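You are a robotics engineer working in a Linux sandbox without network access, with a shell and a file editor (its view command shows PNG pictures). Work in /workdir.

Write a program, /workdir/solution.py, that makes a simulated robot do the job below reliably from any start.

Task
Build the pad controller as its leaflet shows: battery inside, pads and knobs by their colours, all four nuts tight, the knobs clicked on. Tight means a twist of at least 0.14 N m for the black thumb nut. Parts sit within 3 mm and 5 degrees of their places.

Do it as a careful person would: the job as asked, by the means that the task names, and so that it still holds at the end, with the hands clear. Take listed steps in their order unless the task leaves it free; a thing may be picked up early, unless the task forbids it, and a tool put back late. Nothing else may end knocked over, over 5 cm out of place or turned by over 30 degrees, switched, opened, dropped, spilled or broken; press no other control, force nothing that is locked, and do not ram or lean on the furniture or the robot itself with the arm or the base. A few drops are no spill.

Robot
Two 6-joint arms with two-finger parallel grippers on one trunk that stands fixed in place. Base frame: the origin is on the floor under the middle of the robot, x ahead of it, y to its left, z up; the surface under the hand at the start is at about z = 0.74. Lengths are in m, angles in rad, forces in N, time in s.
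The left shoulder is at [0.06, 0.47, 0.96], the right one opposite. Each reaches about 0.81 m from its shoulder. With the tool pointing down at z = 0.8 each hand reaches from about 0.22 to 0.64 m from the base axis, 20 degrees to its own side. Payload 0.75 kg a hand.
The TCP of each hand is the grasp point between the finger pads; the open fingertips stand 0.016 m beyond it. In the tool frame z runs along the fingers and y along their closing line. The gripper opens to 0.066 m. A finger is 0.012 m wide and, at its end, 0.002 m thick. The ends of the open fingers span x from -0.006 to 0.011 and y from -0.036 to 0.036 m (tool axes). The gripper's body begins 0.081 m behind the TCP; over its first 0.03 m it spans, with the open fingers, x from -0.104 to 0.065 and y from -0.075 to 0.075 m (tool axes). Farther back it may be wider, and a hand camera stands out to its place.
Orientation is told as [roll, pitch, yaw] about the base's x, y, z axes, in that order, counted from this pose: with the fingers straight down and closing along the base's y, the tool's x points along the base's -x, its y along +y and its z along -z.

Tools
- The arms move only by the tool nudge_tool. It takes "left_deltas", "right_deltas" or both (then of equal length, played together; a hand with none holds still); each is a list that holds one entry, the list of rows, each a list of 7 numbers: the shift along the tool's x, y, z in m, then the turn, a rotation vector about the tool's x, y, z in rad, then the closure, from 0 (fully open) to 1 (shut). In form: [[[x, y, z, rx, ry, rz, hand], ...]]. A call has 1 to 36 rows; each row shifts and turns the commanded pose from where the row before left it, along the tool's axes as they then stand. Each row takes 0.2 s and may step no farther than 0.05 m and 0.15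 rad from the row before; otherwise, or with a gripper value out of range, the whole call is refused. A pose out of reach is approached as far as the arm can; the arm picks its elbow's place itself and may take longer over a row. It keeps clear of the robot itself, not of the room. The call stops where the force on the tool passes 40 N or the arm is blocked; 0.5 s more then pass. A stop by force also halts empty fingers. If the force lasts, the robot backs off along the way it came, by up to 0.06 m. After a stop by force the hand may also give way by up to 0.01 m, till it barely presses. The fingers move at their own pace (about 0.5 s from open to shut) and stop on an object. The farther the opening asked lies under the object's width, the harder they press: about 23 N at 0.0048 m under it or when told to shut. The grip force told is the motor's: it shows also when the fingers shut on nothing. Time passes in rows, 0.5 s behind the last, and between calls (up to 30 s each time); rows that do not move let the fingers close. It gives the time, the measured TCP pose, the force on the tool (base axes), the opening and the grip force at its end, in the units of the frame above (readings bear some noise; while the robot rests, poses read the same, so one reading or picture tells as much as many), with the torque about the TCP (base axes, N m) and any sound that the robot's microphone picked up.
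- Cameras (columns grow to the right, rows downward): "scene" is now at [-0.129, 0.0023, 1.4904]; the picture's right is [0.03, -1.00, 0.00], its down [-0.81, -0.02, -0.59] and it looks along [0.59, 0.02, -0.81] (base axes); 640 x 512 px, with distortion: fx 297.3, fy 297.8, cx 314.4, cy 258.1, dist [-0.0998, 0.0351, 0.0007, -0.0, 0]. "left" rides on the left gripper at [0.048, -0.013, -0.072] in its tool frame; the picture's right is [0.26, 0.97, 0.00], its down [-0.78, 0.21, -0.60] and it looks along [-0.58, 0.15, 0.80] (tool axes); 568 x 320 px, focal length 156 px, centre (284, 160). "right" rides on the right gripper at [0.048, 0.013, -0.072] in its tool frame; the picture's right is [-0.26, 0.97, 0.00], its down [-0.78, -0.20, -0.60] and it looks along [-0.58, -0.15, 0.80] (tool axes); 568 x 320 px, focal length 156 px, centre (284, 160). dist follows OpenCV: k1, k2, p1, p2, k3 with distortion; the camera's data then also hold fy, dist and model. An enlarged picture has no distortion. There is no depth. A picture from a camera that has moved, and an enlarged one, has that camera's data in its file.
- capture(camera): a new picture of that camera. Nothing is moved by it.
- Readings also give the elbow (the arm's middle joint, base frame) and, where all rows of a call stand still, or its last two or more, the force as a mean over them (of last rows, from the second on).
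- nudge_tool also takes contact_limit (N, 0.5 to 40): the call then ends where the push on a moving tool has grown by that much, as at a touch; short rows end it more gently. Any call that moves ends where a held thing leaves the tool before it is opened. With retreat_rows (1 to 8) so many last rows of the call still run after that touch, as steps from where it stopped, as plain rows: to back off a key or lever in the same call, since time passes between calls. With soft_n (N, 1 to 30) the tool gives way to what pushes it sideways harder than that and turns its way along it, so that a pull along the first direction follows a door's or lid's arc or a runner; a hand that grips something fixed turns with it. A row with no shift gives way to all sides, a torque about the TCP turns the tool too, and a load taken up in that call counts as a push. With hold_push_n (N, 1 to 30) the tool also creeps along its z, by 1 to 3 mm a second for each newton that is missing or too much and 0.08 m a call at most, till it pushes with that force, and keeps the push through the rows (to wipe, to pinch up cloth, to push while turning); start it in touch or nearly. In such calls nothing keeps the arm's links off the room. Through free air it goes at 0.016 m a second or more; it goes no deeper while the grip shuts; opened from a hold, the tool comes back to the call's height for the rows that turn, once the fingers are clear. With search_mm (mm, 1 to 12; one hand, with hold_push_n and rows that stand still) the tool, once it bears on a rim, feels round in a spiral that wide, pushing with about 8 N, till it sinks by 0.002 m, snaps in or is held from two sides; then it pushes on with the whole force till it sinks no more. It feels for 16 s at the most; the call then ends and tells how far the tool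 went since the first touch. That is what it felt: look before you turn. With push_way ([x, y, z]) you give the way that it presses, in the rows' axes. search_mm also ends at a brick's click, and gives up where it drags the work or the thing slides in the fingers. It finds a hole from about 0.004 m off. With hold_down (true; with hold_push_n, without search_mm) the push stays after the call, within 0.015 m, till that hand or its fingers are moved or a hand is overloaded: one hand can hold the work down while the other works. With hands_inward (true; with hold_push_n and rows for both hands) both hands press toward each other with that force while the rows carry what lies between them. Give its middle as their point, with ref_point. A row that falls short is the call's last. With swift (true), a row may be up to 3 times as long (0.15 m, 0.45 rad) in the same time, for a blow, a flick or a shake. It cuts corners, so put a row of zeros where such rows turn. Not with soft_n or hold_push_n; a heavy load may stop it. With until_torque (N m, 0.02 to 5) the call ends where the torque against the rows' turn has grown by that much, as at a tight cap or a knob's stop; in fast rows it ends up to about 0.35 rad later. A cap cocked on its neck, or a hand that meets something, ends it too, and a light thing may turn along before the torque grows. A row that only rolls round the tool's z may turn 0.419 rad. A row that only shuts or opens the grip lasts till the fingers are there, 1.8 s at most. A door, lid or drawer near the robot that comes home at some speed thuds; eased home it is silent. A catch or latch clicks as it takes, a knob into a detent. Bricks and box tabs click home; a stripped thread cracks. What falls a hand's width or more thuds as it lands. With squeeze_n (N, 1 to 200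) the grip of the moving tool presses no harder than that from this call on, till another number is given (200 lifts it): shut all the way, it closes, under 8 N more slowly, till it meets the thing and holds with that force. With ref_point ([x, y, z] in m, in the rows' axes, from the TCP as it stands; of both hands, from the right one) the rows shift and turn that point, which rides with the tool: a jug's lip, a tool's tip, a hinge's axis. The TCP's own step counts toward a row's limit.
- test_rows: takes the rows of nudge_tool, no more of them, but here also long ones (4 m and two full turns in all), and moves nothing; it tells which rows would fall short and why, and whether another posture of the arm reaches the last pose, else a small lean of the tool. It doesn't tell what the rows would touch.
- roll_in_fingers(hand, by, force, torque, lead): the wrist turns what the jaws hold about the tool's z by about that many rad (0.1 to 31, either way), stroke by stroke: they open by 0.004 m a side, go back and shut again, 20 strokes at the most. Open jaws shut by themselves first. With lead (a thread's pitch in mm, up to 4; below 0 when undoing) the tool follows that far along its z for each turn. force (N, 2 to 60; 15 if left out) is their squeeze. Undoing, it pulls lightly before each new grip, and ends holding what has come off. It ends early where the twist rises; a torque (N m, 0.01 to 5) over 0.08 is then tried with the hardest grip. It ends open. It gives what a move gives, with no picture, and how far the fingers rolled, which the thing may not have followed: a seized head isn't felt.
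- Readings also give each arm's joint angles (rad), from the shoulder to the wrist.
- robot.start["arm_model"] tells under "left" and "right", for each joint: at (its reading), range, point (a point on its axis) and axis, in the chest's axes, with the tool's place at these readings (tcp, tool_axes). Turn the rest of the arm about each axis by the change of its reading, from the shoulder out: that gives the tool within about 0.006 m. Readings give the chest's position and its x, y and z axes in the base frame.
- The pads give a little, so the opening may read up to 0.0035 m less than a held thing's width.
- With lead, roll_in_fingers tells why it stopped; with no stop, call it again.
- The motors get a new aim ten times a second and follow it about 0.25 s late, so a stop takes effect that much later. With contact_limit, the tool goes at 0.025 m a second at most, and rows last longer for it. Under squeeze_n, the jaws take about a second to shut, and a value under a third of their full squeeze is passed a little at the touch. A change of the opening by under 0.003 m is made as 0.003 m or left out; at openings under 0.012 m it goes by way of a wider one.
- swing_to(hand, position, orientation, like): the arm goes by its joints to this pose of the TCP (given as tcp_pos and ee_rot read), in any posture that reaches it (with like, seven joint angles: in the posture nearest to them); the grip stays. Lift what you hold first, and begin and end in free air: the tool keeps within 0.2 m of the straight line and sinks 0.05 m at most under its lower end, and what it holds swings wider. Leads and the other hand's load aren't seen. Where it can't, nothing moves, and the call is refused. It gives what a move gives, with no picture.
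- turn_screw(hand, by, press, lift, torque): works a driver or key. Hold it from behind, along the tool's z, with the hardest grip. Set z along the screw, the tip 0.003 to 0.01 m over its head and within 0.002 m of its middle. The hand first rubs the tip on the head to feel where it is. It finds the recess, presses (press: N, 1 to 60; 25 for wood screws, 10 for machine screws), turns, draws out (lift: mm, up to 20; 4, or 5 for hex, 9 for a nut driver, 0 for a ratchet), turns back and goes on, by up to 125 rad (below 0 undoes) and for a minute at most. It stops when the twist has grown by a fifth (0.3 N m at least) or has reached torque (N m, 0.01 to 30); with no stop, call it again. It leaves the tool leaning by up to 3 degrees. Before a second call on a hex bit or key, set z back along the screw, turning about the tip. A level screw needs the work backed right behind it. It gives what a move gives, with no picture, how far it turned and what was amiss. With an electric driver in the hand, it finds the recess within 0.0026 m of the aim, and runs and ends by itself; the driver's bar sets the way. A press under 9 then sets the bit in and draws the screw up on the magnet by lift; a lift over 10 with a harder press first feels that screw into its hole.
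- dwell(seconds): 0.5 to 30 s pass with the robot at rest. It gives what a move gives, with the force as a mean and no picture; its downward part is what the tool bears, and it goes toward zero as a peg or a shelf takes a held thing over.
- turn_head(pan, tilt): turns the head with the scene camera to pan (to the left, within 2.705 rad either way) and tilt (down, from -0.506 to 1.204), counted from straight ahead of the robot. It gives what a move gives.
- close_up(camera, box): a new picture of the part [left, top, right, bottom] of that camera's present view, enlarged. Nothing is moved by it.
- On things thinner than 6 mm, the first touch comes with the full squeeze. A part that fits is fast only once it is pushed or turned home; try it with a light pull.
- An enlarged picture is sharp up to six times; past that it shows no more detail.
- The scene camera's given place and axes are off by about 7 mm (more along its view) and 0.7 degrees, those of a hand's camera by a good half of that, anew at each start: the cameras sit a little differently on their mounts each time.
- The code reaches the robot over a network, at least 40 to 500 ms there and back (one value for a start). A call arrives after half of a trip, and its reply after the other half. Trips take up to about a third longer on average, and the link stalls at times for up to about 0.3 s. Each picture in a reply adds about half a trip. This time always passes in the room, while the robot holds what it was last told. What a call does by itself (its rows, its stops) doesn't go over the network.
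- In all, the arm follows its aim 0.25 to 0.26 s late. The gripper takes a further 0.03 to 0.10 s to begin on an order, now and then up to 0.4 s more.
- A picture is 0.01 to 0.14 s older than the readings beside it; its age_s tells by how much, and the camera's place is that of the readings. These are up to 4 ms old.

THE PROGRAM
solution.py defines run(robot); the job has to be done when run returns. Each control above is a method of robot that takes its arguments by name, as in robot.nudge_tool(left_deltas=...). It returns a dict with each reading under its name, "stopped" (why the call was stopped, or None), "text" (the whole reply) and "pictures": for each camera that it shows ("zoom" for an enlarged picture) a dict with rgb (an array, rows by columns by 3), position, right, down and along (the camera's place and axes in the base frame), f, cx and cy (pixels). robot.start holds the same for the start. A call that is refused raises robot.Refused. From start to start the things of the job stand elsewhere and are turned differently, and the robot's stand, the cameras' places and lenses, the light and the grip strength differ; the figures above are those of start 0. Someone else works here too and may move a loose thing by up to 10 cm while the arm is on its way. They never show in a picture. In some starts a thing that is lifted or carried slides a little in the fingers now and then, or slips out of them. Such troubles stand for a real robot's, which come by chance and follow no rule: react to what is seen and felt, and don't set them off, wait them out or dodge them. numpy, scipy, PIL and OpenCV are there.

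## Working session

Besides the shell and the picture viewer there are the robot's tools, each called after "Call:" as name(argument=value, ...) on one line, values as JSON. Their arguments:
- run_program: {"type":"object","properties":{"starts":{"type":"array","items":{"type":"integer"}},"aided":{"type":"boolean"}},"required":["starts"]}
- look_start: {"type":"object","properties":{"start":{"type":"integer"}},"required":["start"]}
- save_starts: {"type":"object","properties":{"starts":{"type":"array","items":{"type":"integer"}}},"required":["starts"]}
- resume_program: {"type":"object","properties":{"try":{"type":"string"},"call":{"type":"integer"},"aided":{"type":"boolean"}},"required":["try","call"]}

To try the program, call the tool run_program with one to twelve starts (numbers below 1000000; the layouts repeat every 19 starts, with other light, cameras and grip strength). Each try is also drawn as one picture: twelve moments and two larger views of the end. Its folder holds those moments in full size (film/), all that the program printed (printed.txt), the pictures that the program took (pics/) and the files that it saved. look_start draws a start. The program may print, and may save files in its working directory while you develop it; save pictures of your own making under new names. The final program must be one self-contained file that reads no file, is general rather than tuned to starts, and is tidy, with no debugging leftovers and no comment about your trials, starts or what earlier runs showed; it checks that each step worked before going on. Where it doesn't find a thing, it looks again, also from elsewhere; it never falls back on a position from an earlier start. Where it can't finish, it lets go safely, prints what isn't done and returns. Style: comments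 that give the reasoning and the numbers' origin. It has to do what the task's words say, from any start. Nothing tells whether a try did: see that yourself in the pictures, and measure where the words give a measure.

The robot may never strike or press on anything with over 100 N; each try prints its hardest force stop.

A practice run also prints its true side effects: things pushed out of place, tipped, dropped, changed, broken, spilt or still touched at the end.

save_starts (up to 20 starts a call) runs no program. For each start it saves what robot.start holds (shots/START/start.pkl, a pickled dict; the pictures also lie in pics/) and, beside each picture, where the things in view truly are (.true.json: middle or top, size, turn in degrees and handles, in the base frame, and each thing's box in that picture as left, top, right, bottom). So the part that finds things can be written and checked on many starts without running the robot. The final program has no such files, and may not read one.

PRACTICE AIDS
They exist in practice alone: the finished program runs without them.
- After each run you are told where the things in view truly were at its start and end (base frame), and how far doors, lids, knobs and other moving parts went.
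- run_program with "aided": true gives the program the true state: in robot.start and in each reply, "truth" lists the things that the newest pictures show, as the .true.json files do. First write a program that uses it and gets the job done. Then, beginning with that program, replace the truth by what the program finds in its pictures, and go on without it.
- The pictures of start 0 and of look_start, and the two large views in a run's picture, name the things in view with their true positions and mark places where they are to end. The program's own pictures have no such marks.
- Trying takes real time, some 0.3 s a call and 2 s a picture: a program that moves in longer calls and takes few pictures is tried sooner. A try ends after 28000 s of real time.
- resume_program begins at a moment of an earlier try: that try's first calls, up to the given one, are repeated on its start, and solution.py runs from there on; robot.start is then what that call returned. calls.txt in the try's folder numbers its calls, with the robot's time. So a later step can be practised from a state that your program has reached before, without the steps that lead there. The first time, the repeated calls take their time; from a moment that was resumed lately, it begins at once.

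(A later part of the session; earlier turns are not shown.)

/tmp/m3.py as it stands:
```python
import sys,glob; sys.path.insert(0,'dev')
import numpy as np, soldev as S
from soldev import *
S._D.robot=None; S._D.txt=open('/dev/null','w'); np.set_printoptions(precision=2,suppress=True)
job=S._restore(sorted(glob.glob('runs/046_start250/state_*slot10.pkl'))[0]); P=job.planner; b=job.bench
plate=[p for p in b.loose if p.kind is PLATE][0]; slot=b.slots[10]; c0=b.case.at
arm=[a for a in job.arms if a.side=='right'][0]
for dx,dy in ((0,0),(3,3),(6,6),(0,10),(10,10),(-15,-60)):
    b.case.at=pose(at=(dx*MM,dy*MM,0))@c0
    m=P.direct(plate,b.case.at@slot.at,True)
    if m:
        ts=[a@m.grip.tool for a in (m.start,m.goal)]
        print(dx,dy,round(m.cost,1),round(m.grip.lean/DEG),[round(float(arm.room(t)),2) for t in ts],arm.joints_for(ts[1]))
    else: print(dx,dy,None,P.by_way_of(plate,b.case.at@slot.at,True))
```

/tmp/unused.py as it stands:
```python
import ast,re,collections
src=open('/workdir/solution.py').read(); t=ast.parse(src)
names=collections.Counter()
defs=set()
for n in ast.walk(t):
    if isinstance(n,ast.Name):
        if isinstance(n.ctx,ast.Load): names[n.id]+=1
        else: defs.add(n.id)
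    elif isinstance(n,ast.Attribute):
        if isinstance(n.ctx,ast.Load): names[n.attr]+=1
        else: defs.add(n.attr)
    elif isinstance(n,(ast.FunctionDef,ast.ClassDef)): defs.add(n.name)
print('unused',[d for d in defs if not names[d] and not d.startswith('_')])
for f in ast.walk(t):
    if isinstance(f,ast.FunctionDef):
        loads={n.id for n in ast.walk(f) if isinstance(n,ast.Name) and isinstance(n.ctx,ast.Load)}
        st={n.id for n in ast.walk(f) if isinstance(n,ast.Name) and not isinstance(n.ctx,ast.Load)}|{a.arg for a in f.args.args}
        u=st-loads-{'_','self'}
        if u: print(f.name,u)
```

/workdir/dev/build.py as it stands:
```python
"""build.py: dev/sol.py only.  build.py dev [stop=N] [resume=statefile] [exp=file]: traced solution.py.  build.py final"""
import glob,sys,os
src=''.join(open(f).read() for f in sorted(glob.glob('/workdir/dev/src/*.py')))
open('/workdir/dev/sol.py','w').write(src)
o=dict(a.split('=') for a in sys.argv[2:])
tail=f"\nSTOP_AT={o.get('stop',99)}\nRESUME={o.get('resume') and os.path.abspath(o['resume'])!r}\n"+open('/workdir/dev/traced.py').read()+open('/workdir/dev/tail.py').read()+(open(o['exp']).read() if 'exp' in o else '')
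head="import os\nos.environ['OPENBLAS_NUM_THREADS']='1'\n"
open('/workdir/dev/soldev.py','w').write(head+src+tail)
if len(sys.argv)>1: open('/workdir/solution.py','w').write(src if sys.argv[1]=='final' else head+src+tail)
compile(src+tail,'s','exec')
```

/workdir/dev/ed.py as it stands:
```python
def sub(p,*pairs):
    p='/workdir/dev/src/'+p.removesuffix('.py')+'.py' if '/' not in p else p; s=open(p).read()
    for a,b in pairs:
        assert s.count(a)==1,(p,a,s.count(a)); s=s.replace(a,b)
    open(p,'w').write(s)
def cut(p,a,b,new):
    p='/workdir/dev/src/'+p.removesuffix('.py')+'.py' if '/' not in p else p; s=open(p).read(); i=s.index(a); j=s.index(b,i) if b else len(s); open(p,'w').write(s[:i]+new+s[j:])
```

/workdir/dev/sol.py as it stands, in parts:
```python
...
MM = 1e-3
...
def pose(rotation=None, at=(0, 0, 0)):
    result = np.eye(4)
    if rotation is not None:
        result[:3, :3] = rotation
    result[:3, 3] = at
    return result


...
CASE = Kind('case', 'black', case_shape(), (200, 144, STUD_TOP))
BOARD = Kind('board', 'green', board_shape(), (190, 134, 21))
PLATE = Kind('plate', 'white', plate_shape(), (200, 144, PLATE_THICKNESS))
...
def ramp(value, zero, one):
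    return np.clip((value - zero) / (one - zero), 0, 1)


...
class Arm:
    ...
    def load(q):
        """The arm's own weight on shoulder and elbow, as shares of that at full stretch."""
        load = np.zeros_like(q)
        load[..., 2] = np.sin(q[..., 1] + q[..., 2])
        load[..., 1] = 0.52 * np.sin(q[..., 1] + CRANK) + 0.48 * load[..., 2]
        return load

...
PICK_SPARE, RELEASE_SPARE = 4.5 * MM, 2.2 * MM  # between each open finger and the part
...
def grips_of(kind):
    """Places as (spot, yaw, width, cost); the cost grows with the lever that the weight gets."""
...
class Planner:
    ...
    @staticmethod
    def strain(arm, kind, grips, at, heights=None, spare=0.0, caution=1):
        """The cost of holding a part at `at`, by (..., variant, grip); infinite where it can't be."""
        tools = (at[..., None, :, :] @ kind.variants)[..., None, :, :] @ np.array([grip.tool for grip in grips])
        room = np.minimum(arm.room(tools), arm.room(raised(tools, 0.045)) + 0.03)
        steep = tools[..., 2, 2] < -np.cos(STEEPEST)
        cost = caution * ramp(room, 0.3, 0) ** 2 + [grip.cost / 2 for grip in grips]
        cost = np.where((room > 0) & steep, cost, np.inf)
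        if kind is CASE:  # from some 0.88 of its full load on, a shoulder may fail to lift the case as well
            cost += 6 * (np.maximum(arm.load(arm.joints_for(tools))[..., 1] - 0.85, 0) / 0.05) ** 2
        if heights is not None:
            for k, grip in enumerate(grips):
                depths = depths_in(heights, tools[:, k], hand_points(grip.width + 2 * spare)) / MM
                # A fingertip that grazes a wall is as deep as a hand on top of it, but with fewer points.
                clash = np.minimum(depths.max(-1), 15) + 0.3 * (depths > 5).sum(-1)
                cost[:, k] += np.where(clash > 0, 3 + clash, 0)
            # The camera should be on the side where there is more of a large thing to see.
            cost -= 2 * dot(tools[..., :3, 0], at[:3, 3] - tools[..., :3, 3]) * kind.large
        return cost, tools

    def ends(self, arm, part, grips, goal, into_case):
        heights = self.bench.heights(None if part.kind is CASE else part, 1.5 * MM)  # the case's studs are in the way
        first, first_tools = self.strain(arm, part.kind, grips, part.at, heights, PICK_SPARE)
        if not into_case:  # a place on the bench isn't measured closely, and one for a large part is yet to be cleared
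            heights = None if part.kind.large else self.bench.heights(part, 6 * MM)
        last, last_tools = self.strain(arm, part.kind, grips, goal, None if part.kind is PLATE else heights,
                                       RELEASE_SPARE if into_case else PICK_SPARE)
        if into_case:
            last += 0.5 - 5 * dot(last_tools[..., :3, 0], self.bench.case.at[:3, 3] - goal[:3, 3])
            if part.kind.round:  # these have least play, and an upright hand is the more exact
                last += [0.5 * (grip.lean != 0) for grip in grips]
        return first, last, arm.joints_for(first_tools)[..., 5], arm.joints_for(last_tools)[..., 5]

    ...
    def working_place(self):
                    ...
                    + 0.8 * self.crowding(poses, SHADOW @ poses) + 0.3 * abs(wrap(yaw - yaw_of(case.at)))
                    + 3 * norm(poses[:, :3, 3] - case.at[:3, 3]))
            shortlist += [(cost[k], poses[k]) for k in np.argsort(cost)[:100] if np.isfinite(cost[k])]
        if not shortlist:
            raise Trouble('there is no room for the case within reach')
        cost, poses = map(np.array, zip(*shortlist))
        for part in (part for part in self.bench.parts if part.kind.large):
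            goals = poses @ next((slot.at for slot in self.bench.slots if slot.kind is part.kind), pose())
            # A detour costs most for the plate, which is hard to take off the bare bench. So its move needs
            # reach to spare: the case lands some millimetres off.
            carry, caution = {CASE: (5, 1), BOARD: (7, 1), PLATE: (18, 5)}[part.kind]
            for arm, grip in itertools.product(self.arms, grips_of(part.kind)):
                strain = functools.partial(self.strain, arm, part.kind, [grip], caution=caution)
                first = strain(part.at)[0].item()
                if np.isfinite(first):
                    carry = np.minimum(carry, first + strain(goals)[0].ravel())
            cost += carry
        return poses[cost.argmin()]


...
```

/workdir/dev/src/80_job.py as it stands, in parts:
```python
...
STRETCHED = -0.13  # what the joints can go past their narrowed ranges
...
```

```bash
cd /workdir && sed -n 455,720p dev/src/80_job.py
```

```text
        raise Trouble(f'the nut bore only {twist:.2f} N m')

    def touch(self, arm, top):
        """Come down on a part with shut fingers, and tell how far over `top` they met it."""
        arm.fingers_to(0)
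        arm.settle(raised(top, 0.007), 1.2 * MM, least=2)
        if self.lower(arm, raised(top, -0.008)) < MM:
            raise Trouble('the fingers missed what they were to press')
        return arm.tool[2, 3] - top[2, 3]

    def bed_in(self, slot):
        """Feel whether the battery's terminals have caught on the bay's wall; if so, stroke it off."""
        case = self.bench.case
        move = self.next_move(Part(BATTERY, case.at @ slot.at), case.at @ slot.at, True)[0]
        arm, top = move.arm, raised(slot.at @ move.grip.tool, 11 * MM)  # the grip reaches so far down its sides
        self.approach(arm, raised(case.at @ top, 0.03), WIDEST)
        self.sight(arm, case)
        start, end = (case.at @ pose(at=(x * MM, 0, 0)) @ top for x in (-13, -7))
        for _ in range(4):
            if self.touch(arm, start) < 1.8 * MM:  # caught, it is twice as high
                arm.relax()
                return self.withdraw(arm)
            arm.move(raised(end, -2 * MM), speed=0.01, learn=0)
            arm.move(raised(end, 0.008), speed=0.06)
        raise Trouble("the battery doesn't go right in")

    def click(self, slot):
        """Press the knob home with shut fingers: it may take 25 N, and a grip slides at 19."""
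        knob = Part(slot.kind, raised(self.bench.case.at @ slot.at, slot.let_go / 2))
        arm = self.reach_for(knob, 0.25)  # a straight arm pushes askew
        self.gauge(arm, slot, knob)
        top, snaps = self.above(arm, knob, knob.kind.size[2], arm.rolled, TIP[0]), arm.snaps
        self.touch(arm, top)
        # The joints' friction takes up to a third of each push, and the robot stops at a reading of 40 N.
        with contextlib.suppress(Trouble):
            touch = arm.joints
            for force in (10, 16, 21, 25, 29, 33, 37, 41, 45):
                if arm.snaps == snaps and norm(arm.force) < 34 and norm((arm.tool - top)[:2, 3]) < 4.5 * MM:
                    arm.push(force, touch)
        arm.relax()
        self.withdraw(arm)
        if arm.snaps == snaps and not self.holds_fast(arm, slot, knob):
            raise Trouble(f"the {knob.kind} didn't click")

    def holds_fast(self, arm, slot, knob):
        """Try a knob with a light pull: one that has clicked takes the case along."""
        goal = self.above(arm, knob, 8 * MM, arm.rolled, TIP[0])
        self.straddle(arm, goal, knob.kind.size[0] + 6 * MM, 0.013)
        self.grip(arm, knob, knob.kind.size[0])
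        before = self.gauge(arm, slot, knob)
        arm.move(raised(goal, 0.005), learn=0)
        after = self.gauge(arm, slot, knob)
        arm.move(goal, learn=0)
        self.release(arm)
        return after - before < MM

    # The steps

    def put_aside(self, part, case_at, reserved):
        """Take a small part to a free spot from which it can later go to its slot."""
        slot = next(slot for slot in self.bench.slots if slot.kind is part.kind.proper and slot.filled is None)
        move = self.planner.by_way_of(part, case_at @ slot.at, False, reserved)
        if not move:
            raise Trouble(f'there is no room to put the {part.kind} aside')
        self.pick(part, move)
        self.set_down(move.arm, move.goal)

    def make_room(self, places, case_at):
        """Put aside the small parts that lie where large ones are to go."""
        for part in list(self.bench.loose):
            if not part.kind.large and in_the_way(np.array(places), part).any():
                self.put_aside(part, case_at, places)

    def next_move(self, part, goal, into_case):
        move, last = self.planner.next_move(part, goal, into_case)
        if move:
            return move, last
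        if into_case and part.kind.large:  # for the next attempt, take the case to the hand that reaches the sheet
            self.tow_case(part.middle)
        part.lost = True  # it may be something else that only looks like the part
        raise Trouble(f'no hand can get the {part.kind} to its place')

    def bring(self, part, goal=None, slot=None):
        """Take a part to a pose on the bench, or into a slot."""
        case = self.bench.case
        for _ in range(4):
            goal = case.at @ slot.at if slot else goal
            move, last = self.next_move(part, goal, slot is not None)
            in_case = inverse(case.at) @ move.goal
            for other in self.planner.under_fingers(part, move):
                self.put_aside(other, goal if part is case else case.at, [move.goal, goal])
            if last and slot and part.kind.large:  # measure the case before the sheet hides it
                self.approach(move.arm, raised(move.goal @ move.grip.tool, slot.entry + 2 * HOVER), WIDEST)
                self.sight(move.arm, case)
            elif part.kind.large:
                self.make_room([move.goal, goal, SHADOW @ goal], case.at if slot else goal)
            self.pick(part, move)
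            if last and slot:
                self.mount(move.arm, slot, in_case)
            else:
                self.set_down(move.arm, move.goal)
            if last and (not slot or slot.filled is not None):
                return
        raise Trouble(f'the {part.kind} gets no nearer to its place')

    def part_for(self, slot):
        """The loose part to put in a slot, stood up first if need be."""
        bench = self.bench

        def place(other):
            return (bench.case.at @ other.at)[:3, 3]

        for _ in range(6):
            if slot.kind in bench.missing():  # even if there is another: it may lie in the case, in the way
                self.hunt(slot.kind)
            parts = [part for part in bench.loose if part.kind.proper is slot.kind]
            if not parts:
                raise Trouble(f'no {slot.kind} is to be seen', weight=6)
            # Places and parts are paired from right to left, so that few have to change hands.
            parts.sort(key=lambda part: part.at[1, 3])
            rank = sum(place(other)[1] < place(slot)[1] for other in bench.slots
                       if other.kind is slot.kind and other.filled is None)
            part = min(filter(bench.is_on_case, parts), key=lambda part: norm(part.middle - place(slot)),
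                       default=parts[min(rank, len(parts) - 1)])
            if part.kind is slot.kind:
                return part
            self.bring(part, self.planner.tipping_place(part))
            self.look_round()
        raise Trouble(f"the {slot.kind} won't stand up")

    def fill(self, slot):
        part = self.part_for(slot)
        if norm((part.at - self.bench.case.at @ slot.at)[:2, 3]) < 7 * MM:  # it may be in already
            self.check_in(self.look_at(part.middle, 0.06), part, slot, slot.at)
        if slot.filled is None:
            self.bring(part, slot=slot)

    def tow_case(self, point):
        """Pull the case by a stud to where the hand that is nearer a point reaches it all."""
        case = self.bench.case
        shoulder = self.arms[self.planner.stretch(point).argmin()].shoulder
        x = max(0.37, PLAN_POINTS[self.bench.ground][:, 0].min() + 0.1)  # off the trunk and the bench's edge
        inward = np.sqrt((UPRIGHT_REACH - 0.12) ** 2 - (x - shoulder[0]) ** 2)  # the studs are 0.104 m from the middle
        shift = np.append([x, shoulder[1] - np.copysign(inward, shoulder[1])] - case.at[:2, 3], 0)
        way = [pose(at=share * shift) @ case.at for share in (0.5, 1, 1.2)]
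        self.make_room(way, way[1])
        stud = max((slot.at for slot in self.bench.slots if slot.kind is NUT),
                   key=lambda at: (case.at @ at)[:3, 3] @ shift)
        arm = self.reach_for(Part(NUT, case.at @ stud), STRETCHED)
        self.sight(arm, case)
        goal = self.above(arm, Part(NUT, case.at @ stud), 5 * MM, arm.rolled, TIP[0])
        self.straddle(arm, goal, NIP_GAP, 0.02)
        arm.fingers_to(0)
        arm.move(pose(at=shift) @ goal, speed=0.03, learn=0)
        self.release(arm)

    def place_case(self):
        """See to it that the case stands level, with all that is left to do on it in reach."""
        case = self.bench.case
        for _ in range(5):
            askew = tilt_of(case.at) > 3 * DEG  # then it has come down on a small part
            if not askew and np.isfinite(self.planner.awkwardness(case.at[None], 0.007)[0]):
                return
            if BOARD in dict(self.bench.layers):  # then the walls can't be gripped
                self.tow_case(case.middle)
            elif askew:
                move = self.planner.by_way_of(case, self.planner.working_place(), False, [case.at])
                self.bring(case, move.goal if move else case.origin)
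            else:
                self.bring(case, self.planner.working_place())
            self.look_round()
        raise Trouble("the case won't stand level within reach")

    def step(self):
        """Do the leaflet's first step that isn't done."""
        self.place_case()
        if not self.bench.to_do:
            return
        slot, snaps = self.bench.to_do[0], [arm.snaps for arm in self.arms]
        if slot.filled is None:
            self.fill(slot)
        if slot.kind is BATTERY:
            self.bed_in(slot)
        elif slot.kind is NUT:
            self.tighten(slot)
        elif slot.kind.round and snaps == [arm.snaps for arm in self.arms]:  # some click as they are put on
            self.click(slot)
        slot.done = True
        if all(other.kind.name != slot.kind.name for other in self.bench.to_do):
            self.look_round()

    def let_go(self):
        """Get both hands clear, with whatever they carry put down, and look round."""
        for arm in self.arms:
            gripping = arm.closure == 1 and arm.gap > MM
            if arm.closure == 1 and not gripping and self.load:
                self.load.at, self.load.lost, self.load = arm.tool @ self.held, True, None
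            if gripping and self.load:
                arm.move(raised(arm.tool, 0.03), speed=0.06)
                if self.bench.case.lost:  # it may now stand where the load came from
                    with contextlib.suppress(Trouble):
                        self.look_round()
                place = self.planner.place_for_load(arm, self.load, self.held)
                self.set_down(arm, self.planner.clear_of_things(self.load, self.held, place))
            elif gripping:
                self.release(arm)
            elif arm.tool[2, 3] < TABLE + 0.1:
                self.withdraw(arm)
        self.look_round()

    def persist(self, action, *arguments):
        """Do something; after trouble, let go, look again and retry. Tells whether it got done."""
        setbacks = 0
        while setbacks < 12:
            try:
                if setbacks:
                    self.let_go()
                action(*arguments)
                return True
            except (Trouble, self.robot.Refused) as trouble:
                print(f'Trouble: {trouble}.')
                setbacks += getattr(trouble, 'weight', 1)
        return False

    def begin(self):
        for arm in self.arms:
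            arm.move(self.rest_of(arm))
        self.look_round()

    def prepare(self):
        return self.persist(self.begin) and all(self.persist(self.calibrate, arm) for arm in self.arms)

    def build(self):
        for _ in range(2 * len(self.bench.slots)):  # a later look may find that a step has come undone
            if not self.bench.to_do or not self.persist(self.step):
                return


def run(robot):
    job = Job(robot)
    if job.prepare():
        job.build()
    if job.bench.to_do:
        job.persist(job.let_go)
        print('Not done:', ', '.join(str(slot.kind) for slot in job.bench.to_do))
    else:
        print('The pad controller is built.')
```

```bash
cd /workdir && grep -n "def room" -A22 dev/src/60_arm.py; grep -n "def tool_for" -A25 dev/src/*.py; grep -n "STRETCHED" dev/src/*.py
```

```text
121:    def room(self, tools):
122-        """How far (rad) the joints stay inside their ranges; below zero a pose is out of reach.
123-
124-        The gripper's distance from the deck counts as well, with 0.2 rad for a centimetre.
125-        """
126-        q = self.joints_for(tools)
127-        heel = tools[..., :3, :3] @ HEEL + tools[..., :3, 3]
128-        clear = np.maximum(heel[..., 0] - DECK_FRONT, heel[..., 2] - DECK_TOP)
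129-        return np.minimum(np.minimum(q - LOWEST, HIGHEST - q).min(-1), 20 * clear)
130-
131-    @property
132-    def tool(self):
133-        return self.tool_at(self.joints)
134-
135-    @property
136-    def rolled(self):
137-        return self.sign * self.aim[5]
138-
139-    def eye_in_hand(self, errors):
140-        return moved(self.mount, errors[14:])
141-
142-    def eye(self, errors):
143-        return self.tool_at(self.joints, errors) @ self.eye_in_hand(errors)
dev/src/80_job.py:310:    def tool_for(self, arm, at):
dev/src/80_job.py-311-        goal = at @ inverse(self.held)
dev/src/80_job.py-312-        if arm.room(goal) < STRETCHED:
dev/src/80_job.py-313-            raise Trouble(f'the {self.load.kind} sits so in the fingers that its place is out of reach')
dev/src/80_job.py-314-        return goal
dev/src/80_job.py-315-
dev/src/80_job.py-316-    def set_down(self, arm, at):
dev/src/80_job.py-317-        part = self.load
dev/src/80_job.py-318-        self.travel(arm, raised(self.tool_for(arm, at), 0.012))
dev/src/80_job.py-319-        with contextlib.suppress(Trouble):  # however it sits in the fingers, it can be put down by feel
dev/src/80_job.py-320-            self.sight_load(arm)
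dev/src/80_job.py-321-        goal = self.tool_for(arm, at)
dev/src/80_job.py-322-        arm.settle(raised(goal, 0.004), 2 * MM)
dev/src/80_job.py-323-        self.lower(arm, goal)
dev/src/80_job.py-324-        self.release(arm, PICK_SPARE)
dev/src/80_job.py-325-        part.at, part.lost = at, tilt_of(at) > 40 * DEG  # then it has fallen over
dev/src/80_job.py-326-        if not part.lost:
dev/src/80_job.py-327-            self.sight(arm, part)
dev/src/80_job.py-328-
dev/src/80_job.py-329-    def mount(self, arm, slot, at):
dev/src/80_job.py-330-        """`at` is the slot's pose in the case, in the variant that suits the grip."""
dev/src/80_job.py-331-        case, kind, part = self.bench.case, slot.kind, self.load
dev/src/80_job.py-332-        for spot in PECKS:
dev/src/80_job.py-333-            self.travel(arm, raised(self.tool_for(arm, case.at @ at), slot.entry + HOVER))
dev/src/80_job.py-334-            (self.check_unmoved if kind.large else self.sight)(arm, case)
dev/src/80_job.py-335-            self.sight_load(arm)
dev/src/80_job.py:15:STRETCHED = -0.13  # what the joints can go past their narrowed ranges
dev/src/80_job.py:312:        if arm.room(goal) < STRETCHED:
dev/src/80_job.py:382:        if rooms[arm] < STRETCHED:
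dev/src/80_job.py:446:        arm = self.reach_for(nut, STRETCHED)
dev/src/80_job.py:603:        arm = self.reach_for(Part(NUT, case.at @ stud), STRETCHED)
```

```bash
cd /workdir && python dev/build.py >/dev/null && python /tmp/m3.py; sed -n 1,60p dev/src/60_arm.py | grep -n -i "LOWEST\|HIGHEST\|range" ; grep -v "^$" keep/048_start307/printed.txt 2>/dev/null | head -30; ls keep
```

```text
0 0 3.3 -28 [0.0, 0.02] [ 0.8   1.13  0.67  0.28  1.73 -2.42]
3 3 None <soldev.Move object at 0x7faba658a7b0>
6 6 None <soldev.Move object at 0x7faba644d650>
0 10 None <soldev.Move object at 0x7faba64d83d0>
10 10 None <soldev.Move object at 0x7fabab1ffee0>
-15 -60 2.4 -28 [0.0, 0.27] [ 0.74  0.88  1.16  0.25  1.51 -2.55]
7:# Links and joint ranges as robot.start['arm_model'] gives them; the upper arm is cranked.
9:# The ranges are narrowed to leave room for corrections; a straight elbow could make none.
10:LOWEST = np.array([-1.9, -1.2, CRANK + 0.3, -1.4, 0.45, -2.85])
11:HIGHEST = np.array([1.9, 1.15, 2.8, 1.4, 2.1, 2.85])
Trouble: no hand can get the plate to its place.
Trouble: no hand can get the plate to its place.
Trouble: no hand can get the plate to its place.
Trouble: no hand can get the plate to its place.
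Trouble: no hand can get the plate to its place.
Trouble: no hand can get the plate to its place.
Trouble: no hand can get the plate to its place.
Trouble: the fingers closed to 0 mm on the plate.
Trouble: no hand can get the plate to its place.
Trouble: no hand can get the plate to its place.
Trouble: no hand can get the plate to its place.
Trouble: no hand can get the plate to its place.
Not done: plate, nut, nut, nut, nut, orange knob, black knob, purple knob, black knob, orange knob
045_start221
045_start232
046_start240
046_start243
046_start245
047_start240
047_start251
047_start253
047_start256
047_start259
048_start307
048_start309
232a.png
ends045.png
ends048.png
```

```bash
cd /workdir && cat > /tmp/e1.py <<'EOF'
import sys; sys.path.insert(0,'dev')
from ed import *
sub('75_planning',
("def strain(arm, kind, grips, at, heights=None, spare=0.0, caution=1):",
 "def strain(arm, kind, grips, at, heights=None, spare=0.0, slack=0.0):"),
("""        cost = caution * ramp(room, 0.3, 0) ** 2 + [grip.cost / 2 for grip in grips]
        cost = np.where((room > 0) & steep, cost, np.inf)
""",
"""        cost = ramp(room, 0.3, 0) ** 2 + 40 * np.maximum(-room, 0) + [grip.cost / 2 for grip in grips]
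        cost = np.where((room > -slack) & steep, cost, np.inf)
"""),
("""        first, first_tools = self.strain(arm, part.kind, grips, part.at, heights, PICK_SPARE)
""",
"""        # The plate is hard to take off the bare bench. To spare it a detour, the joints use half of their reserve.
        slack = -STRETCHED / 2 * (part.kind is PLATE)
        first, first_tools = self.strain(arm, part.kind, grips, part.at, heights, PICK_SPARE, slack)
"""),
("RELEASE_SPARE if into_case else PICK_SPARE)", "RELEASE_SPARE if into_case else PICK_SPARE, slack)"),
("""            # A detour costs most for the plate, which is hard to take off the bare bench. So its move needs
            # reach to spare: the case lands some millimetres off.
            carry, caution = {CASE: (5, 1), BOARD: (7, 1), PLATE: (18, 5)}[part.kind]
            for arm, grip in itertools.product(self.arms, grips_of(part.kind)):
                strain = functools.partial(self.strain, arm, part.kind, [grip], caution=caution)
                first = strain(part.at)[0].item()
                if np.isfinite(first):
                    carry = np.minimum(carry, first + strain(goals)[0].ravel())
""",
"""            grips, carry = grips_of(part.kind), {CASE: 5, BOARD: 7, PLATE: 14}[part.kind]  # what a detour costs
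            for arm in self.arms:
                for grip, first in zip(grips, self.strain(arm, part.kind, grips, part.at)[0][0]):
                    if np.isfinite(first):
                        carry = np.minimum(carry, first + self.strain(arm, part.kind, [grip], goals)[0].ravel())
"""),
)
sub('80_job', ("STRETCHED = -0.13  # what the joints can go past their narrowed ranges\n", ""))
sub('60_arm', ("HIGHEST = np.array([1.9, 1.15, 2.8, 1.4, 2.1, 2.85])\n",
 "HIGHEST = np.array([1.9, 1.15, 2.8, 1.4, 2.1, 2.85])\nSTRETCHED = -0.13  # what the joints can go past these ranges\n"))
EOF
python /tmp/e1.py && python dev/build.py >/dev/null && python /tmp/m3.py; grep -n "functools\|itertools" dev/src/*.py dev/build.py| cut -c1-120; sed -n 8,18p dev/src/80_job.py; python - <<'EOF'
import pickle,glob
s=pickle.load(open(sorted(glob.glob('/workdir/shots/*/start.pkl'))[0],'rb'))
print([j['range'] for j in s['arm_model']['right']['joints']] if 'joints' in s['arm_model']['right'] else s['arm_model']['right'].keys())
EOF
```

```text
0 0 3.3 -28 [0.0, 0.02] [ 0.8   1.13  0.67  0.28  1.73 -2.42]
3 3 3.8 -28 [0.0, -0.01] [ 0.8   1.16  0.61  0.28  1.76 -2.41]
6 6 5.3 -28 [0.0, -0.05] [ 0.8   1.2   0.53  0.28  1.79 -2.39]
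0 10 4.8 -28 [0.0, -0.03] [ 0.81  1.18  0.56  0.28  1.78 -2.39]
10 10 None <soldev.Move object at 0x7f7c80ff8d70>
-15 -60 2.4 -28 [0.0, 0.27] [ 0.74  0.88  1.16  0.25  1.51 -2.55]
dev/src/10_geometry.py:12:import functools
dev/src/10_geometry.py:13:import itertools
dev/src/40_fit.py:185:    for at, step in itertools.islice(search(view, shape, guess, covariance, covers, budget), tries
dev/src/70_bench.py:96:        for guess in itertools.chain(places, (guess @ inverse(offset) for guess in guesses)):
dev/src/80_job.py:135:                later.append(map(functools.partial(bench.identify, view, covers, kind), spots))
dev/src/80_job.py:136:                yield from itertools.islice(later[-1], 4)
dev/src/80_job.py:137:        yield from itertools.chain(*later[:3])
PECKS = level(np.vstack([np.zeros((2, 2)), circle(2.4)[[0, 8, 16]], circle(4.4)[[4, 12, 20, 0, 8, 16]]]), 0) * MM
TIGHT = 0.14  # N m, from the task
ROLL_FRICTION, SNUG = 0.045, 0.12  # the twist read on a free nut, and three times its scatter above that
PITCH = 1 * MM  # an M6 thread
STROKE = 5.6  # nearly all that the last joint can turn
NUT_GAP, NIP_GAP = 38 * MM, 28 * MM  # as wide as the nearest shaft and, lower down, the nearest pad allow
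HOVER = 12 * MM


class Job:
    def __init__(self, robot):
dict_keys(['at', 'range', 'point', 'axis', 'slides', 'tcp', 'tool_axes'])
```

```bash
cd /workdir && cat dev/exp/shove.py | head -40; cat dev/build.py
```

```text
_st2=Job.step
def _shoving(self):
    k=self.bench.slots.index(self.bench.to_do[0]) if self.bench.to_do else 20
    if not hasattr(_D,'when'):
        _D.rng=np.random.default_rng(int(abs(self.robot.start['left_tcp_pos'][1])*1e4)); _D.when={int(_D.rng.choice([3,6,10,11,12,13]))}
    if k in _D.when:
        _D.when.discard(k); case=self.bench.case
        shift=np.array([.075,-case.at[1,3],0]); _log('SHOVE',k)
        stud=min((s.at for s in self.bench.slots if s.kind is NUT),key=lambda at:self.planner.stretch((case.at@at)[:3,3]+shift).min())
        arm=self.reach_for(Part(NUT,case.at@stud),STRETCHED); self.sight(arm,case)
        goal=self.above(arm,Part(NUT,case.at@stud),5*MM,arm.rolled,TIP[0]); self.straddle(arm,goal,NIP_GAP,.02); arm.fingers_to(0)
        arm.move(pose(at=shift)@goal,speed=.03,learn=0); self.release(arm); print('shoved at',k)
    return _st2(self)
Job.step=_shoving
"""build.py: dev/sol.py only.  build.py dev [stop=N] [resume=statefile] [exp=file]: traced solution.py.  build.py final"""
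import glob,sys,os
src=''.join(open(f).read() for f in sorted(glob.glob('/workdir/dev/src/*.py')))
open('/workdir/dev/sol.py','w').write(src)
o=dict(a.split('=') for a in sys.argv[2:])
tail=f"\nSTOP_AT={o.get('stop',99)}\nRESUME={o.get('resume') and os.path.abspath(o['resume'])!r}\n"+open('/workdir/dev/traced.py').read()+open('/workdir/dev/tail.py').read()+(open(o['exp']).read() if 'exp' in o else '')
head="import os\nos.environ['OPENBLAS_NUM_THREADS']='1'\n"
open('/workdir/dev/soldev.py','w').write(head+src+tail)
if len(sys.argv)>1: open('/workdir/solution.py','w').write(src if sys.argv[1]=='final' else head+src+tail)
compile(src+tail,'s','exec')
```

View /workdir/keep/ends048.png

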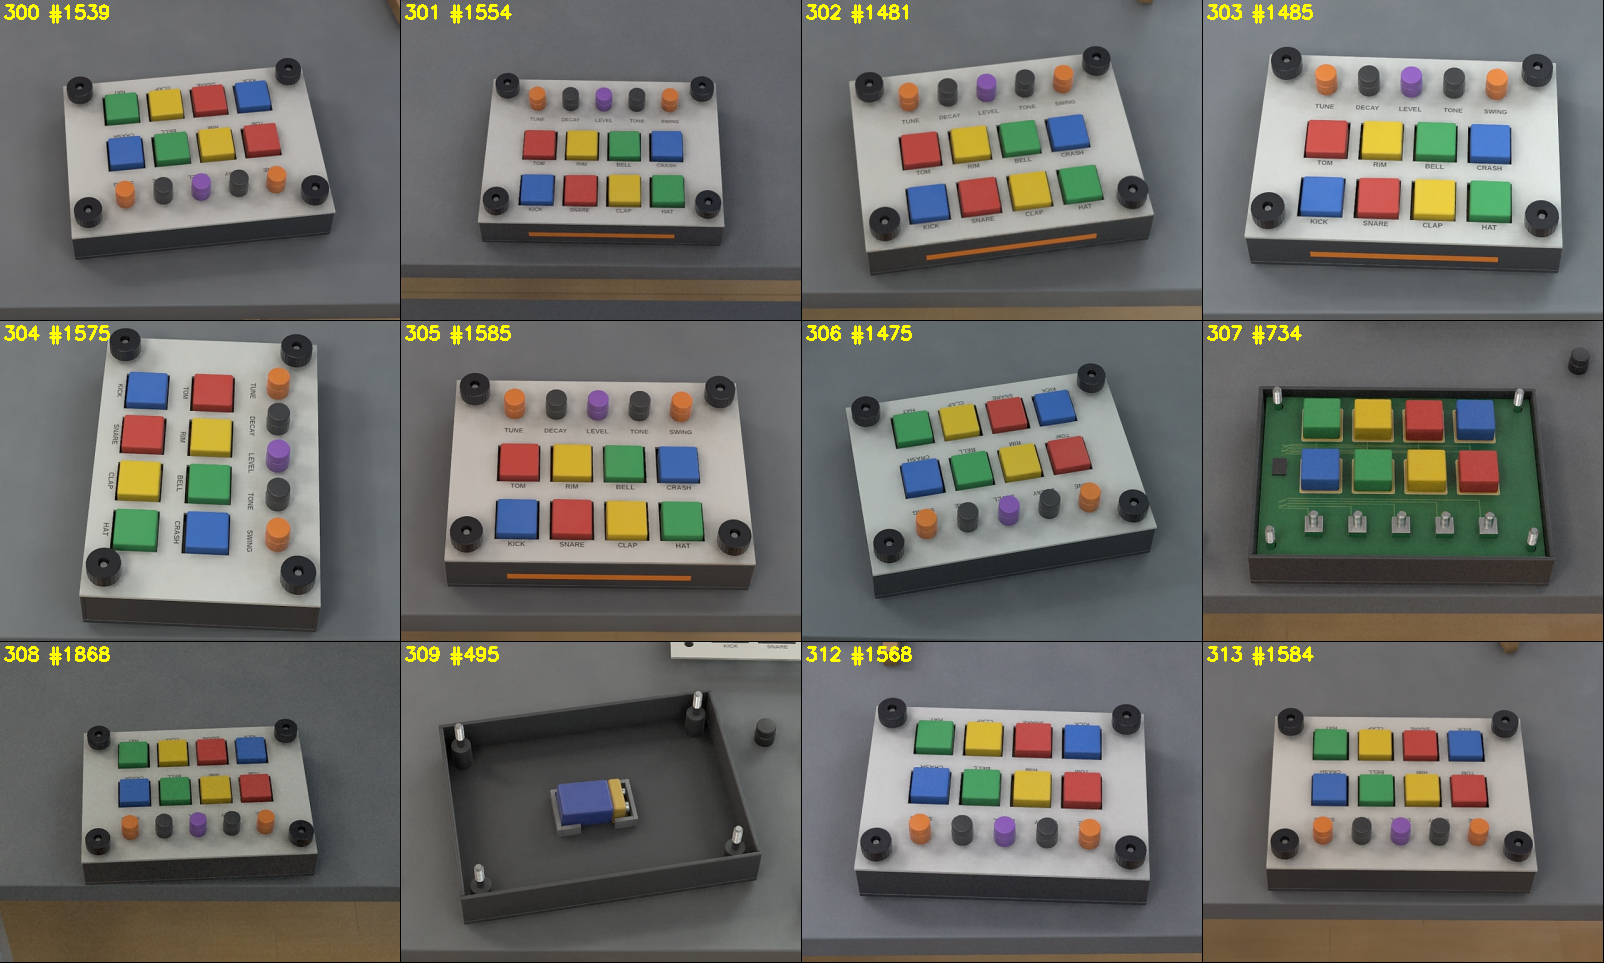

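```bash
cd /workdir && cat > dev/exp/offplace.py <<'EOF'
_wp=Planner.working_place
def _off(self):
    k=int(os.getcwd().split('start')[-1]); d={22:(5,5),41:(12,12),60:(16,16)}.get(k,(0,0))
    return pose(at=(d[0]*MM,d[1]*MM,0))@_wp(self)
Planner.working_place=_off
EOF
python dev/build.py dev exp=dev/exp/offplace.py && awk 'length>120' dev/src/*.py | wc -l; python /tmp/unused.py
```

```text
0
unused ['cam', 'persistent_id', 'persistent_load']
persistent_id {'s'}
persistent_load {'s'}
```

Call:
run_program(starts=[307,309,22,41,60], aided=true)

```text
start 307: the program ran to its end; ended at 1877 s after 1574 calls; force stops 0; side effects: none; picture: runs/049_start307/film.png
truly, at the start (base frame, m): pad controller case middle [0.615, 0.136, 0.765], turned -96.0 degrees; block battery middle [0.392, 0.111, 0.748], turned 138.0 degrees; green circuit board middle [0.553, 0.393, 0.768], turned -56.0 degrees; red drum pad middle [0.374, 0.297, 0.747], turned -64.0 degrees; yellow drum pad middle [0.467, 0.144, 0.747], turned -143.0 degrees; green drum pad middle [0.445, 0.442, 0.747], turned -77.0 degrees; blue drum pad middle [0.448, 0.295, 0.747], turned -103.0 degrees; blue drum pad middle [0.387, 0.407, 0.747], turned 117.0 degrees; red drum pad middle [0.395, 0.349, 0.747], turned 33.0 degrees; green drum pad middle [0.409, 0.208, 0.747], turned -65.0 degrees; white face plate middle [0.617, -0.116, 0.759], turned -89.0 degrees; black thumb nut middle [0.489, 0.005, 0.747], turned -5.0 degrees; black thumb nut middle [0.473, 0.074, 0.747], turned 107.0 degrees; black thumb nut middle [0.434, -0.076, 0.747], turned -129.0 degrees; black thumb nut middle [0.475, -0.252, 0.747], turned -31.0 degrees; small orange knob middle [0.386, -0.029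, 0.748], turned -133.0 degrees
truly, at the end (base frame, m): pad controller case middle [0.38, -0.05, 0.765], turned 87.0 degrees; block battery middle [0.381, -0.05, 0.756], turned 87.0 degrees; green circuit board middle [0.38, -0.05, 0.779], turned 87.0 degrees; red drum pad middle [0.375, -0.104, 0.777], turned -2.0 degrees; yellow drum pad middle [0.377, -0.069, 0.777], turned 87.0 degrees; green drum pad middle [0.425, 0.001, 0.777], turned -4.0 degrees; blue drum pad middle [0.419, -0.106, 0.777], turned -92.0 degrees; blue drum pad middle [0.381, 0.003, 0.777], turned 177.0 degrees; red drum pad middle [0.421, -0.07, 0.777], turned 88.0 degrees; yellow drum pad middle [0.423, -0.034, 0.777], turned -93.0 degrees; green drum pad middle [0.379, -0.032, 0.777], turned -3.0 degrees; white face plate middle [0.38, -0.051, 0.778], turned 87.0 degrees; black thumb nut middle [0.442, 0.033, 0.786], turned 4.0 degrees; black thumb nut middle [0.327, 0.038, 0.786], turned 30.0 degrees; black thumb nut middle [0.434, -0.139, 0.786], turned -166.0 degrees; black thumb nut middle [0.318, -0.134, 0.786], turned -23.0 degrees
The pad controller is built.
calls 1574 pics 323 real 2165 cpu 51

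start 309: the program ran to its end; ended at 1957 s after 1620 calls; force stops 0; side effects: none; picture: runs/049_start309/film.png
truly, at the start (base frame, m): pad controller case middle [0.565, 0.09, 0.765], turned 97.0 degrees; block battery middle [0.303, 0.082, 0.748], turned -126.0 degrees; green circuit board middle [0.343, 0.38, 0.761], turned -106.0 degrees; red drum pad middle [0.372, 0.18, 0.747], turned 108.0 degrees; yellow drum pad middle [0.306, 0.156, 0.747], turned 147.0 degrees; green drum pad middle [0.387, 0.279, 0.747], turned 129.0 degrees; blue drum pad middle [0.446, 0.215, 0.747], turned 43.0 degrees; blue drum pad middle [0.324, 0.222, 0.747], turned -169.0 degrees; red drum pad middle [0.425, 0.372, 0.747], turned -114.0 degrees; yellow drum pad middle [0.328, 0.275, 0.748], turned -146.0 degrees; green drum pad middle [0.444, 0.088, 0.747], turned 38.0 degrees; white face plate middle [0.558, -0.164, 0.759], turned -91.0 degrees; black thumb nut middle [0.42, -0.04, 0.747], turned 160.0 degrees; black thumb nut middle [0.399, 0.024, 0.747], turned -111.0 degrees; black thumb nut middle [0.416, -0.174, 0.747], turned 51.0 degrees; black thumb nut middle [0.339, -0.232, 0.747], turned 106.0 degrees
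truly, at the end (base frame, m): pad controller case middle [0.341, -0.041, 0.765], turned 88.0 degrees; green circuit board middle [0.342, -0.041, 0.779], turned 88.0 degrees; red drum pad middle [0.338, -0.095, 0.777], turned 179.0 degrees; yellow drum pad middle [0.339, -0.059, 0.777], turned -2.0 degrees; green drum pad middle [0.34, -0.023, 0.777], turned 178.0 degrees; blue drum pad middle [0.381, -0.096, 0.777], turned 88.0 degrees; blue drum pad middle [0.342, 0.013, 0.777], turned -92.0 degrees; red drum pad middle [0.383, -0.06, 0.777], turned -92.0 degrees; yellow drum pad middle [0.384, -0.024, 0.777], turned -2.0 degrees; green drum pad middle [0.386, 0.012, 0.777], turned 88.0 degrees; white face plate middle [0.341, -0.04, 0.778], turned 88.0 degrees; black thumb nut middle [0.28, -0.125, 0.786], turned -121.0 degrees; black thumb nut middle [0.396, -0.129, 0.786], turned -167.0 degrees; black thumb nut middle [0.402, 0.043, 0.786], turned -30.0 degrees; black thumb nut middle [0.286, 0.047, 0.786], turned 127.0 degrees; small orange knob middle [0.295, -0.097, 0.788], turned 73.0 degrees
The pad controller is built.
calls 1620 pics 382 real 2229 cpu 71

start 22: the program ran to its end; ended at 1783 s after 1645 calls; force stops 1, the hardest at 40 N; side effects: none; picture: runs/049_start22/film.png
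truly, at the start (base frame, m): pad controller case middle [0.615, 0.136, 0.765], turned -96.0 degrees; block battery middle [0.392, 0.111, 0.748], turned 138.0 degrees; green circuit board middle [0.553, 0.393, 0.768], turned -56.0 degrees; red drum pad middle [0.374, 0.297, 0.747], turned -64.0 degrees; yellow drum pad middle [0.467, 0.144, 0.747], turned -143.0 degrees; green drum pad middle [0.445, 0.442, 0.747], turned -77.0 degrees; blue drum pad middle [0.448, 0.295, 0.747], turned -103.0 degrees; blue drum pad middle [0.387, 0.407, 0.747], turned 117.0 degrees; red drum pad middle [0.395, 0.349, 0.747], turned 33.0 degrees; green drum pad middle [0.409, 0.208, 0.747], turned -65.0 degrees; white face plate middle [0.617, -0.116, 0.759], turned -89.0 degrees; black thumb nut middle [0.489, 0.005, 0.747], turned -5.0 degrees; black thumb nut middle [0.473, 0.074, 0.747], turned 107.0 degrees; black thumb nut middle [0.434, -0.076, 0.747], turned -129.0 degrees; black thumb nut middle [0.475, -0.251, 0.747], turned -31.0 degrees; small orange knob middle [0.386, -0.029, 0.748], turned -133.0 degrees
truly, at the end (base frame, m): pad controller case middle [0.393, -0.12, 0.765], turned -90.0 degrees; block battery middle [0.392, -0.121, 0.756], turned -90.0 degrees; green circuit board middle [0.393, -0.121, 0.779], turned -90.0 degrees; red drum pad middle [0.352, -0.104, 0.777], turned 0.0 degrees; yellow drum pad middle [0.351, -0.14, 0.777], turned 89.0 degrees; green drum pad middle [0.395, -0.139, 0.777], turned -90.0 degrees; blue drum pad middle [0.395, -0.175, 0.777], turned 90.0 degrees; blue drum pad middle [0.351, -0.067, 0.777], turned 180.0 degrees; red drum pad middle [0.395, -0.067, 0.777], turned 90.0 degrees; yellow drum pad middle [0.395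, -0.103, 0.777], turned -90.0 degrees; green drum pad middle [0.351, -0.175, 0.777], turned 90.0 degrees; white face plate middle [0.393, -0.121, 0.778], turned -90.0 degrees; black thumb nut middle [0.451, -0.034, 0.786], turned -54.0 degrees; black thumb nut middle [0.335, -0.035, 0.786], turned 64.0 degrees; black thumb nut middle [0.452, -0.206, 0.786], turned -93.0 degrees; black thumb nut middle [0.336, -0.207, 0.786], turned -118.0 degrees
Trouble: the nut is not where it was.
Trouble: the plate is not at its place.
Trouble: the right arm stopped in row 1 (right hand): the force on the tool passed its limit at 40 N (the readings are from after the stop).
Trouble: the right arm stopped in row 1 (right hand): the held thing left the tool.
The pad controller is built.
calls 1645 pics 365 real 2053 cpu 67

start 41: the program ran to its end; ended at 2614 s after 1617 calls; force stops 1, the hardest at 48 N; side effects: none; picture: runs/049_start41/film.png
truly, at the start (base frame, m): pad controller case middle [0.615, 0.136, 0.765], turned -96.0 degrees; block battery middle [0.392, 0.111, 0.748], turned 138.0 degrees; green circuit board middle [0.553, 0.393, 0.768], turned -56.0 degrees; red drum pad middle [0.374, 0.297, 0.747], turned -64.0 degrees; yellow drum pad middle [0.467, 0.144, 0.747], turned -143.0 degrees; green drum pad middle [0.445, 0.442, 0.747], turned -77.0 degrees; blue drum pad middle [0.448, 0.295, 0.747], turned -103.0 degrees; blue drum pad middle [0.387, 0.407, 0.747], turned 117.0 degrees; red drum pad middle [0.395, 0.349, 0.747], turned 33.0 degrees; green drum pad middle [0.409, 0.208, 0.747], turned -65.0 degrees; white face plate middle [0.617, -0.116, 0.759], turned -89.0 degrees; black thumb nut middle [0.489, 0.005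, 0.747], turned -5.0 degrees; black thumb nut middle [0.473, 0.074, 0.747], turned 107.0 degrees; black thumb nut middle [0.434, -0.076, 0.747], turned -129.0 degrees; black thumb nut middle [0.475, -0.251, 0.747], turned -31.0 degrees; small orange knob middle [0.386, -0.029, 0.748], turned -133.0 degrees
truly, at the end (base frame, m): pad controller case middle [0.389, -0.049, 0.765], turned 91.0 degrees; block battery middle [0.39, -0.049, 0.756], turned 91.0 degrees; green circuit board middle [0.389, -0.049, 0.779], turned 91.0 degrees; red drum pad middle [0.388, -0.103, 0.777], turned 1.0 degrees; yellow drum pad middle [0.387, -0.067, 0.777], turned 0.0 degrees; green drum pad middle [0.43, 0.005, 0.777], turned 1.0 degrees; blue drum pad middle [0.432, -0.102, 0.777], turned -90.0 degrees; blue drum pad middle [0.387, 0.005, 0.777], turned -179.0 degrees; red drum pad middle [0.431, -0.066, 0.777], turned 91.0 degrees; yellow drum pad middle [0.43, -0.03, 0.777], turned -89.0 degrees; green drum pad middle [0.386, -0.031, 0.777], turned 1.0 degrees; white face plate middle [0.389, -0.048, 0.778], turned 91.0 degrees; black thumb nut middle [0.448, -0.134, 0.786], turned -122.0 degrees; black thumb nut middle [0.33, 0.037, 0.786], turned 142.0 degrees; black thumb nut middle [0.332, -0.135, 0.786], turned -142.0 degrees; black thumb nut middle [0.446, 0.038, 0.786], turned -72.0 degrees
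Trouble: the green pad is not where it was.
Trouble: the right arm stopped in row 2 (right hand): the force on the tool passed its limit at 48 N (the readings are from after the stop).
The pad controller is built.
calls 1617 pics 352 real 2769 cpu 68

start 60: the program ran to its end; ended at 2373 s after 1647 calls; force stops 0; side effects: none; picture: runs/049_start60/film.png
truly, at the start (base frame, m): pad controller case middle [0.615, 0.136, 0.765], turned -96.0 degrees; block battery middle [0.392, 0.111, 0.748], turned 138.0 degrees; green circuit board middle [0.553, 0.393, 0.768], turned -56.0 degrees; red drum pad middle [0.374, 0.297, 0.747], turned -64.0 degrees; yellow drum pad middle [0.467, 0.144, 0.747], turned -143.0 degrees; green drum pad middle [0.445, 0.442, 0.747], turned -77.0 degrees; blue drum pad middle [0.448, 0.295, 0.747], turned -103.0 degrees; blue drum pad middle [0.387, 0.407, 0.747], turned 117.0 degrees; red drum pad middle [0.395, 0.349, 0.747], turned 33.0 degrees; green drum pad middle [0.409, 0.208, 0.747], turned -65.0 degrees; white face plate middle [0.617, -0.116, 0.759], turned -89.0 degrees; black thumb nut middle [0.489, 0.005, 0.747], turned -5.0 degrees; black thumb nut middle [0.473, 0.074, 0.747], turned 107.0 degrees; black thumb nut middle [0.434, -0.076, 0.747], turned -129.0 degrees; black thumb nut middle [0.475, -0.251, 0.747], turned -31.0 degrees; small orange knob middle [0.386, -0.029, 0.748], turned -133.0 degrees
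truly, at the end (base frame, m): pad controller case middle [0.389, -0.039, 0.765], turned 91.0 degrees; block battery middle [0.389, -0.04, 0.755], turned 90.0 degrees; green circuit board middle [0.389, -0.04, 0.779], turned 91.0 degrees; red drum pad middle [0.388, -0.093, 0.777], turned 1.0 degrees; yellow drum pad middle [0.387, -0.057, 0.777], turned 91.0 degrees; green drum pad middle [0.43, 0.015, 0.777], turned 1.0 degrees; blue drum pad middle [0.433, -0.092, 0.777], turned -88.0 degrees; blue drum pad middle [0.386, 0.014, 0.777], turned -179.0 degrees; red drum pad middle [0.432, -0.057, 0.777], turned 91.0 degrees; yellow drum pad middle [0.431, -0.02, 0.777], turned -89.0 degrees; green drum pad middle [0.387, -0.021, 0.777], turned 1.0 degrees; white face plate middle [0.388, -0.039, 0.778], turned 91.0 degrees; black thumb nut middle [0.445, 0.047, 0.786], turned -93.0 degrees; black thumb nut middle [0.329, 0.046, 0.786], turned 152.0 degrees; black thumb nut middle [0.448, -0.125, 0.786], turned -163.0 degrees; black thumb nut middle [0.332, -0.126, 0.786], turned -22.0 degrees
Trouble: the left arm stopped in row 8 (left hand): the held thing left the tool.
The pad controller is built.
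calls 1647 pics 368 real 2490 cpu 69
```

```bash
cd /workdir && python dev/judge.py 049 | cut -c1-200; for s in 307 22 41 60; do echo "== $s"; grep -n -i "plate\|tow" runs/049_start$s/trace.txt | grep -i "pick\|tow\|mount\|set_down\|trouble" | cut -c1-170 | head -12; done; cp -r runs/049_start41 runs/049_start22 keep/
```

```text
049_start22 batt 1.1/1/0 dz0.4  boar 1.1/0/0  pad 2.2/0/1  plat 1.0/0/0  nut 1.5/0/0  knob 1.0/0/0
049_start307 batt 1.2/0/0 dz0.4  boar 0.4/0/0  pad 1.1/0/1  plat 1.0/0/0  nut 1.3/0/0  knob 0.4/0/0
049_start309 batt 1.1/0/0 dz0.4  boar 1.1/0/0  pad 1.2/0/1  plat 1.0/0/0  nut 0.4/0/0
049_start41 batt 1.2/0/0 dz0.4  boar 0.4/0/0  pad 0.9/0/1  plat 1.0/0/0  nut 1.2/0/0  knob 0.2/0/0
049_start60 batt 1.7/0/1 dz-0.6  boar 1.1/0/0  pad 1.1/0/1  plat 1.0/0/0  nut 1.2/0/0  knob 1.2/0/0
== 307
568: 626    815 > pick plate(618.0 -101.7 19.4 y-88.6 t0.1) move right c3.3 lean-28 at[ 0.   3.9 -0.4] gy90 ->(380.8 -41.2 37.4 y89.7 t0.1)
576: 638    832 > mount right slot plate [0. 0.] (0.0 0.0 -703.1 y0.0 t0.0)
== 22
630: 649    786 > pick plate(614.3 -122.2 19.3 y-89.6 t0.1) move right c2.4 lean-28 at[ 0.   3.9 -0.4] gy90 ->(386.2 -124.0 37.6 y-89.5 t0.2)
638: 657    794 > mount right slot plate [0. 0.] (0.0 -0.0 -703.1 y0.0 t0.0)
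650: 674    810   TROUBLE is_seated the plate is not at its place
== 41
649: 675   1164 > pick plate(615.2 -113.6 18.7 y-88.4 t0.1) move right c7.8 lean36 at[ 15.6 -20.    0.2] gy0 ->(375.0 160.0 0.0 y-90.0 t0.0)
690: 712   1226 > pick plate(617.9 -113.0 18.6 y-88.8 t0.1) move right c7.3 lean36 at[ 15.6 -20.    0.2] gy0 ->(375.0 160.0 0.0 y-90.0 t0.0)
711: 742   1290 > pick plate(380.2 164.0 -0.5 y-90.0 t0.2) move left c7.5 lean20 at[ 16.6 -20.   -1. ] gy0 ->(389.2 -46.9 36.6 y90.0 t0.1)
721: 752   1310 > mount left slot plate [0. 0.] (0.0 0.0 -703.1 y0.0 t0.0)
== 60
759: 774   1169 > pick plate(620.8 -121.1 19.0 y-88.8 t0.1) move right c7.3 lean28 at[ 0.   3.9 -0.4] gy-90 ->(400.0 -240.0 0.0 y180.0 t0.0)
780: 796   1208 > pick plate(401.2 -239.8 1.6 y179.8 t0.1) move right c4.8 lean0 at[ 0.   2.  -2.7] gy-90 ->(392.8 -41.5 36.9 y90.5 t0.2)
788: 806   1224 > mount right slot plate [0. 0.] (0.0 0.0 -703.1 y0.0 t0.0)
```

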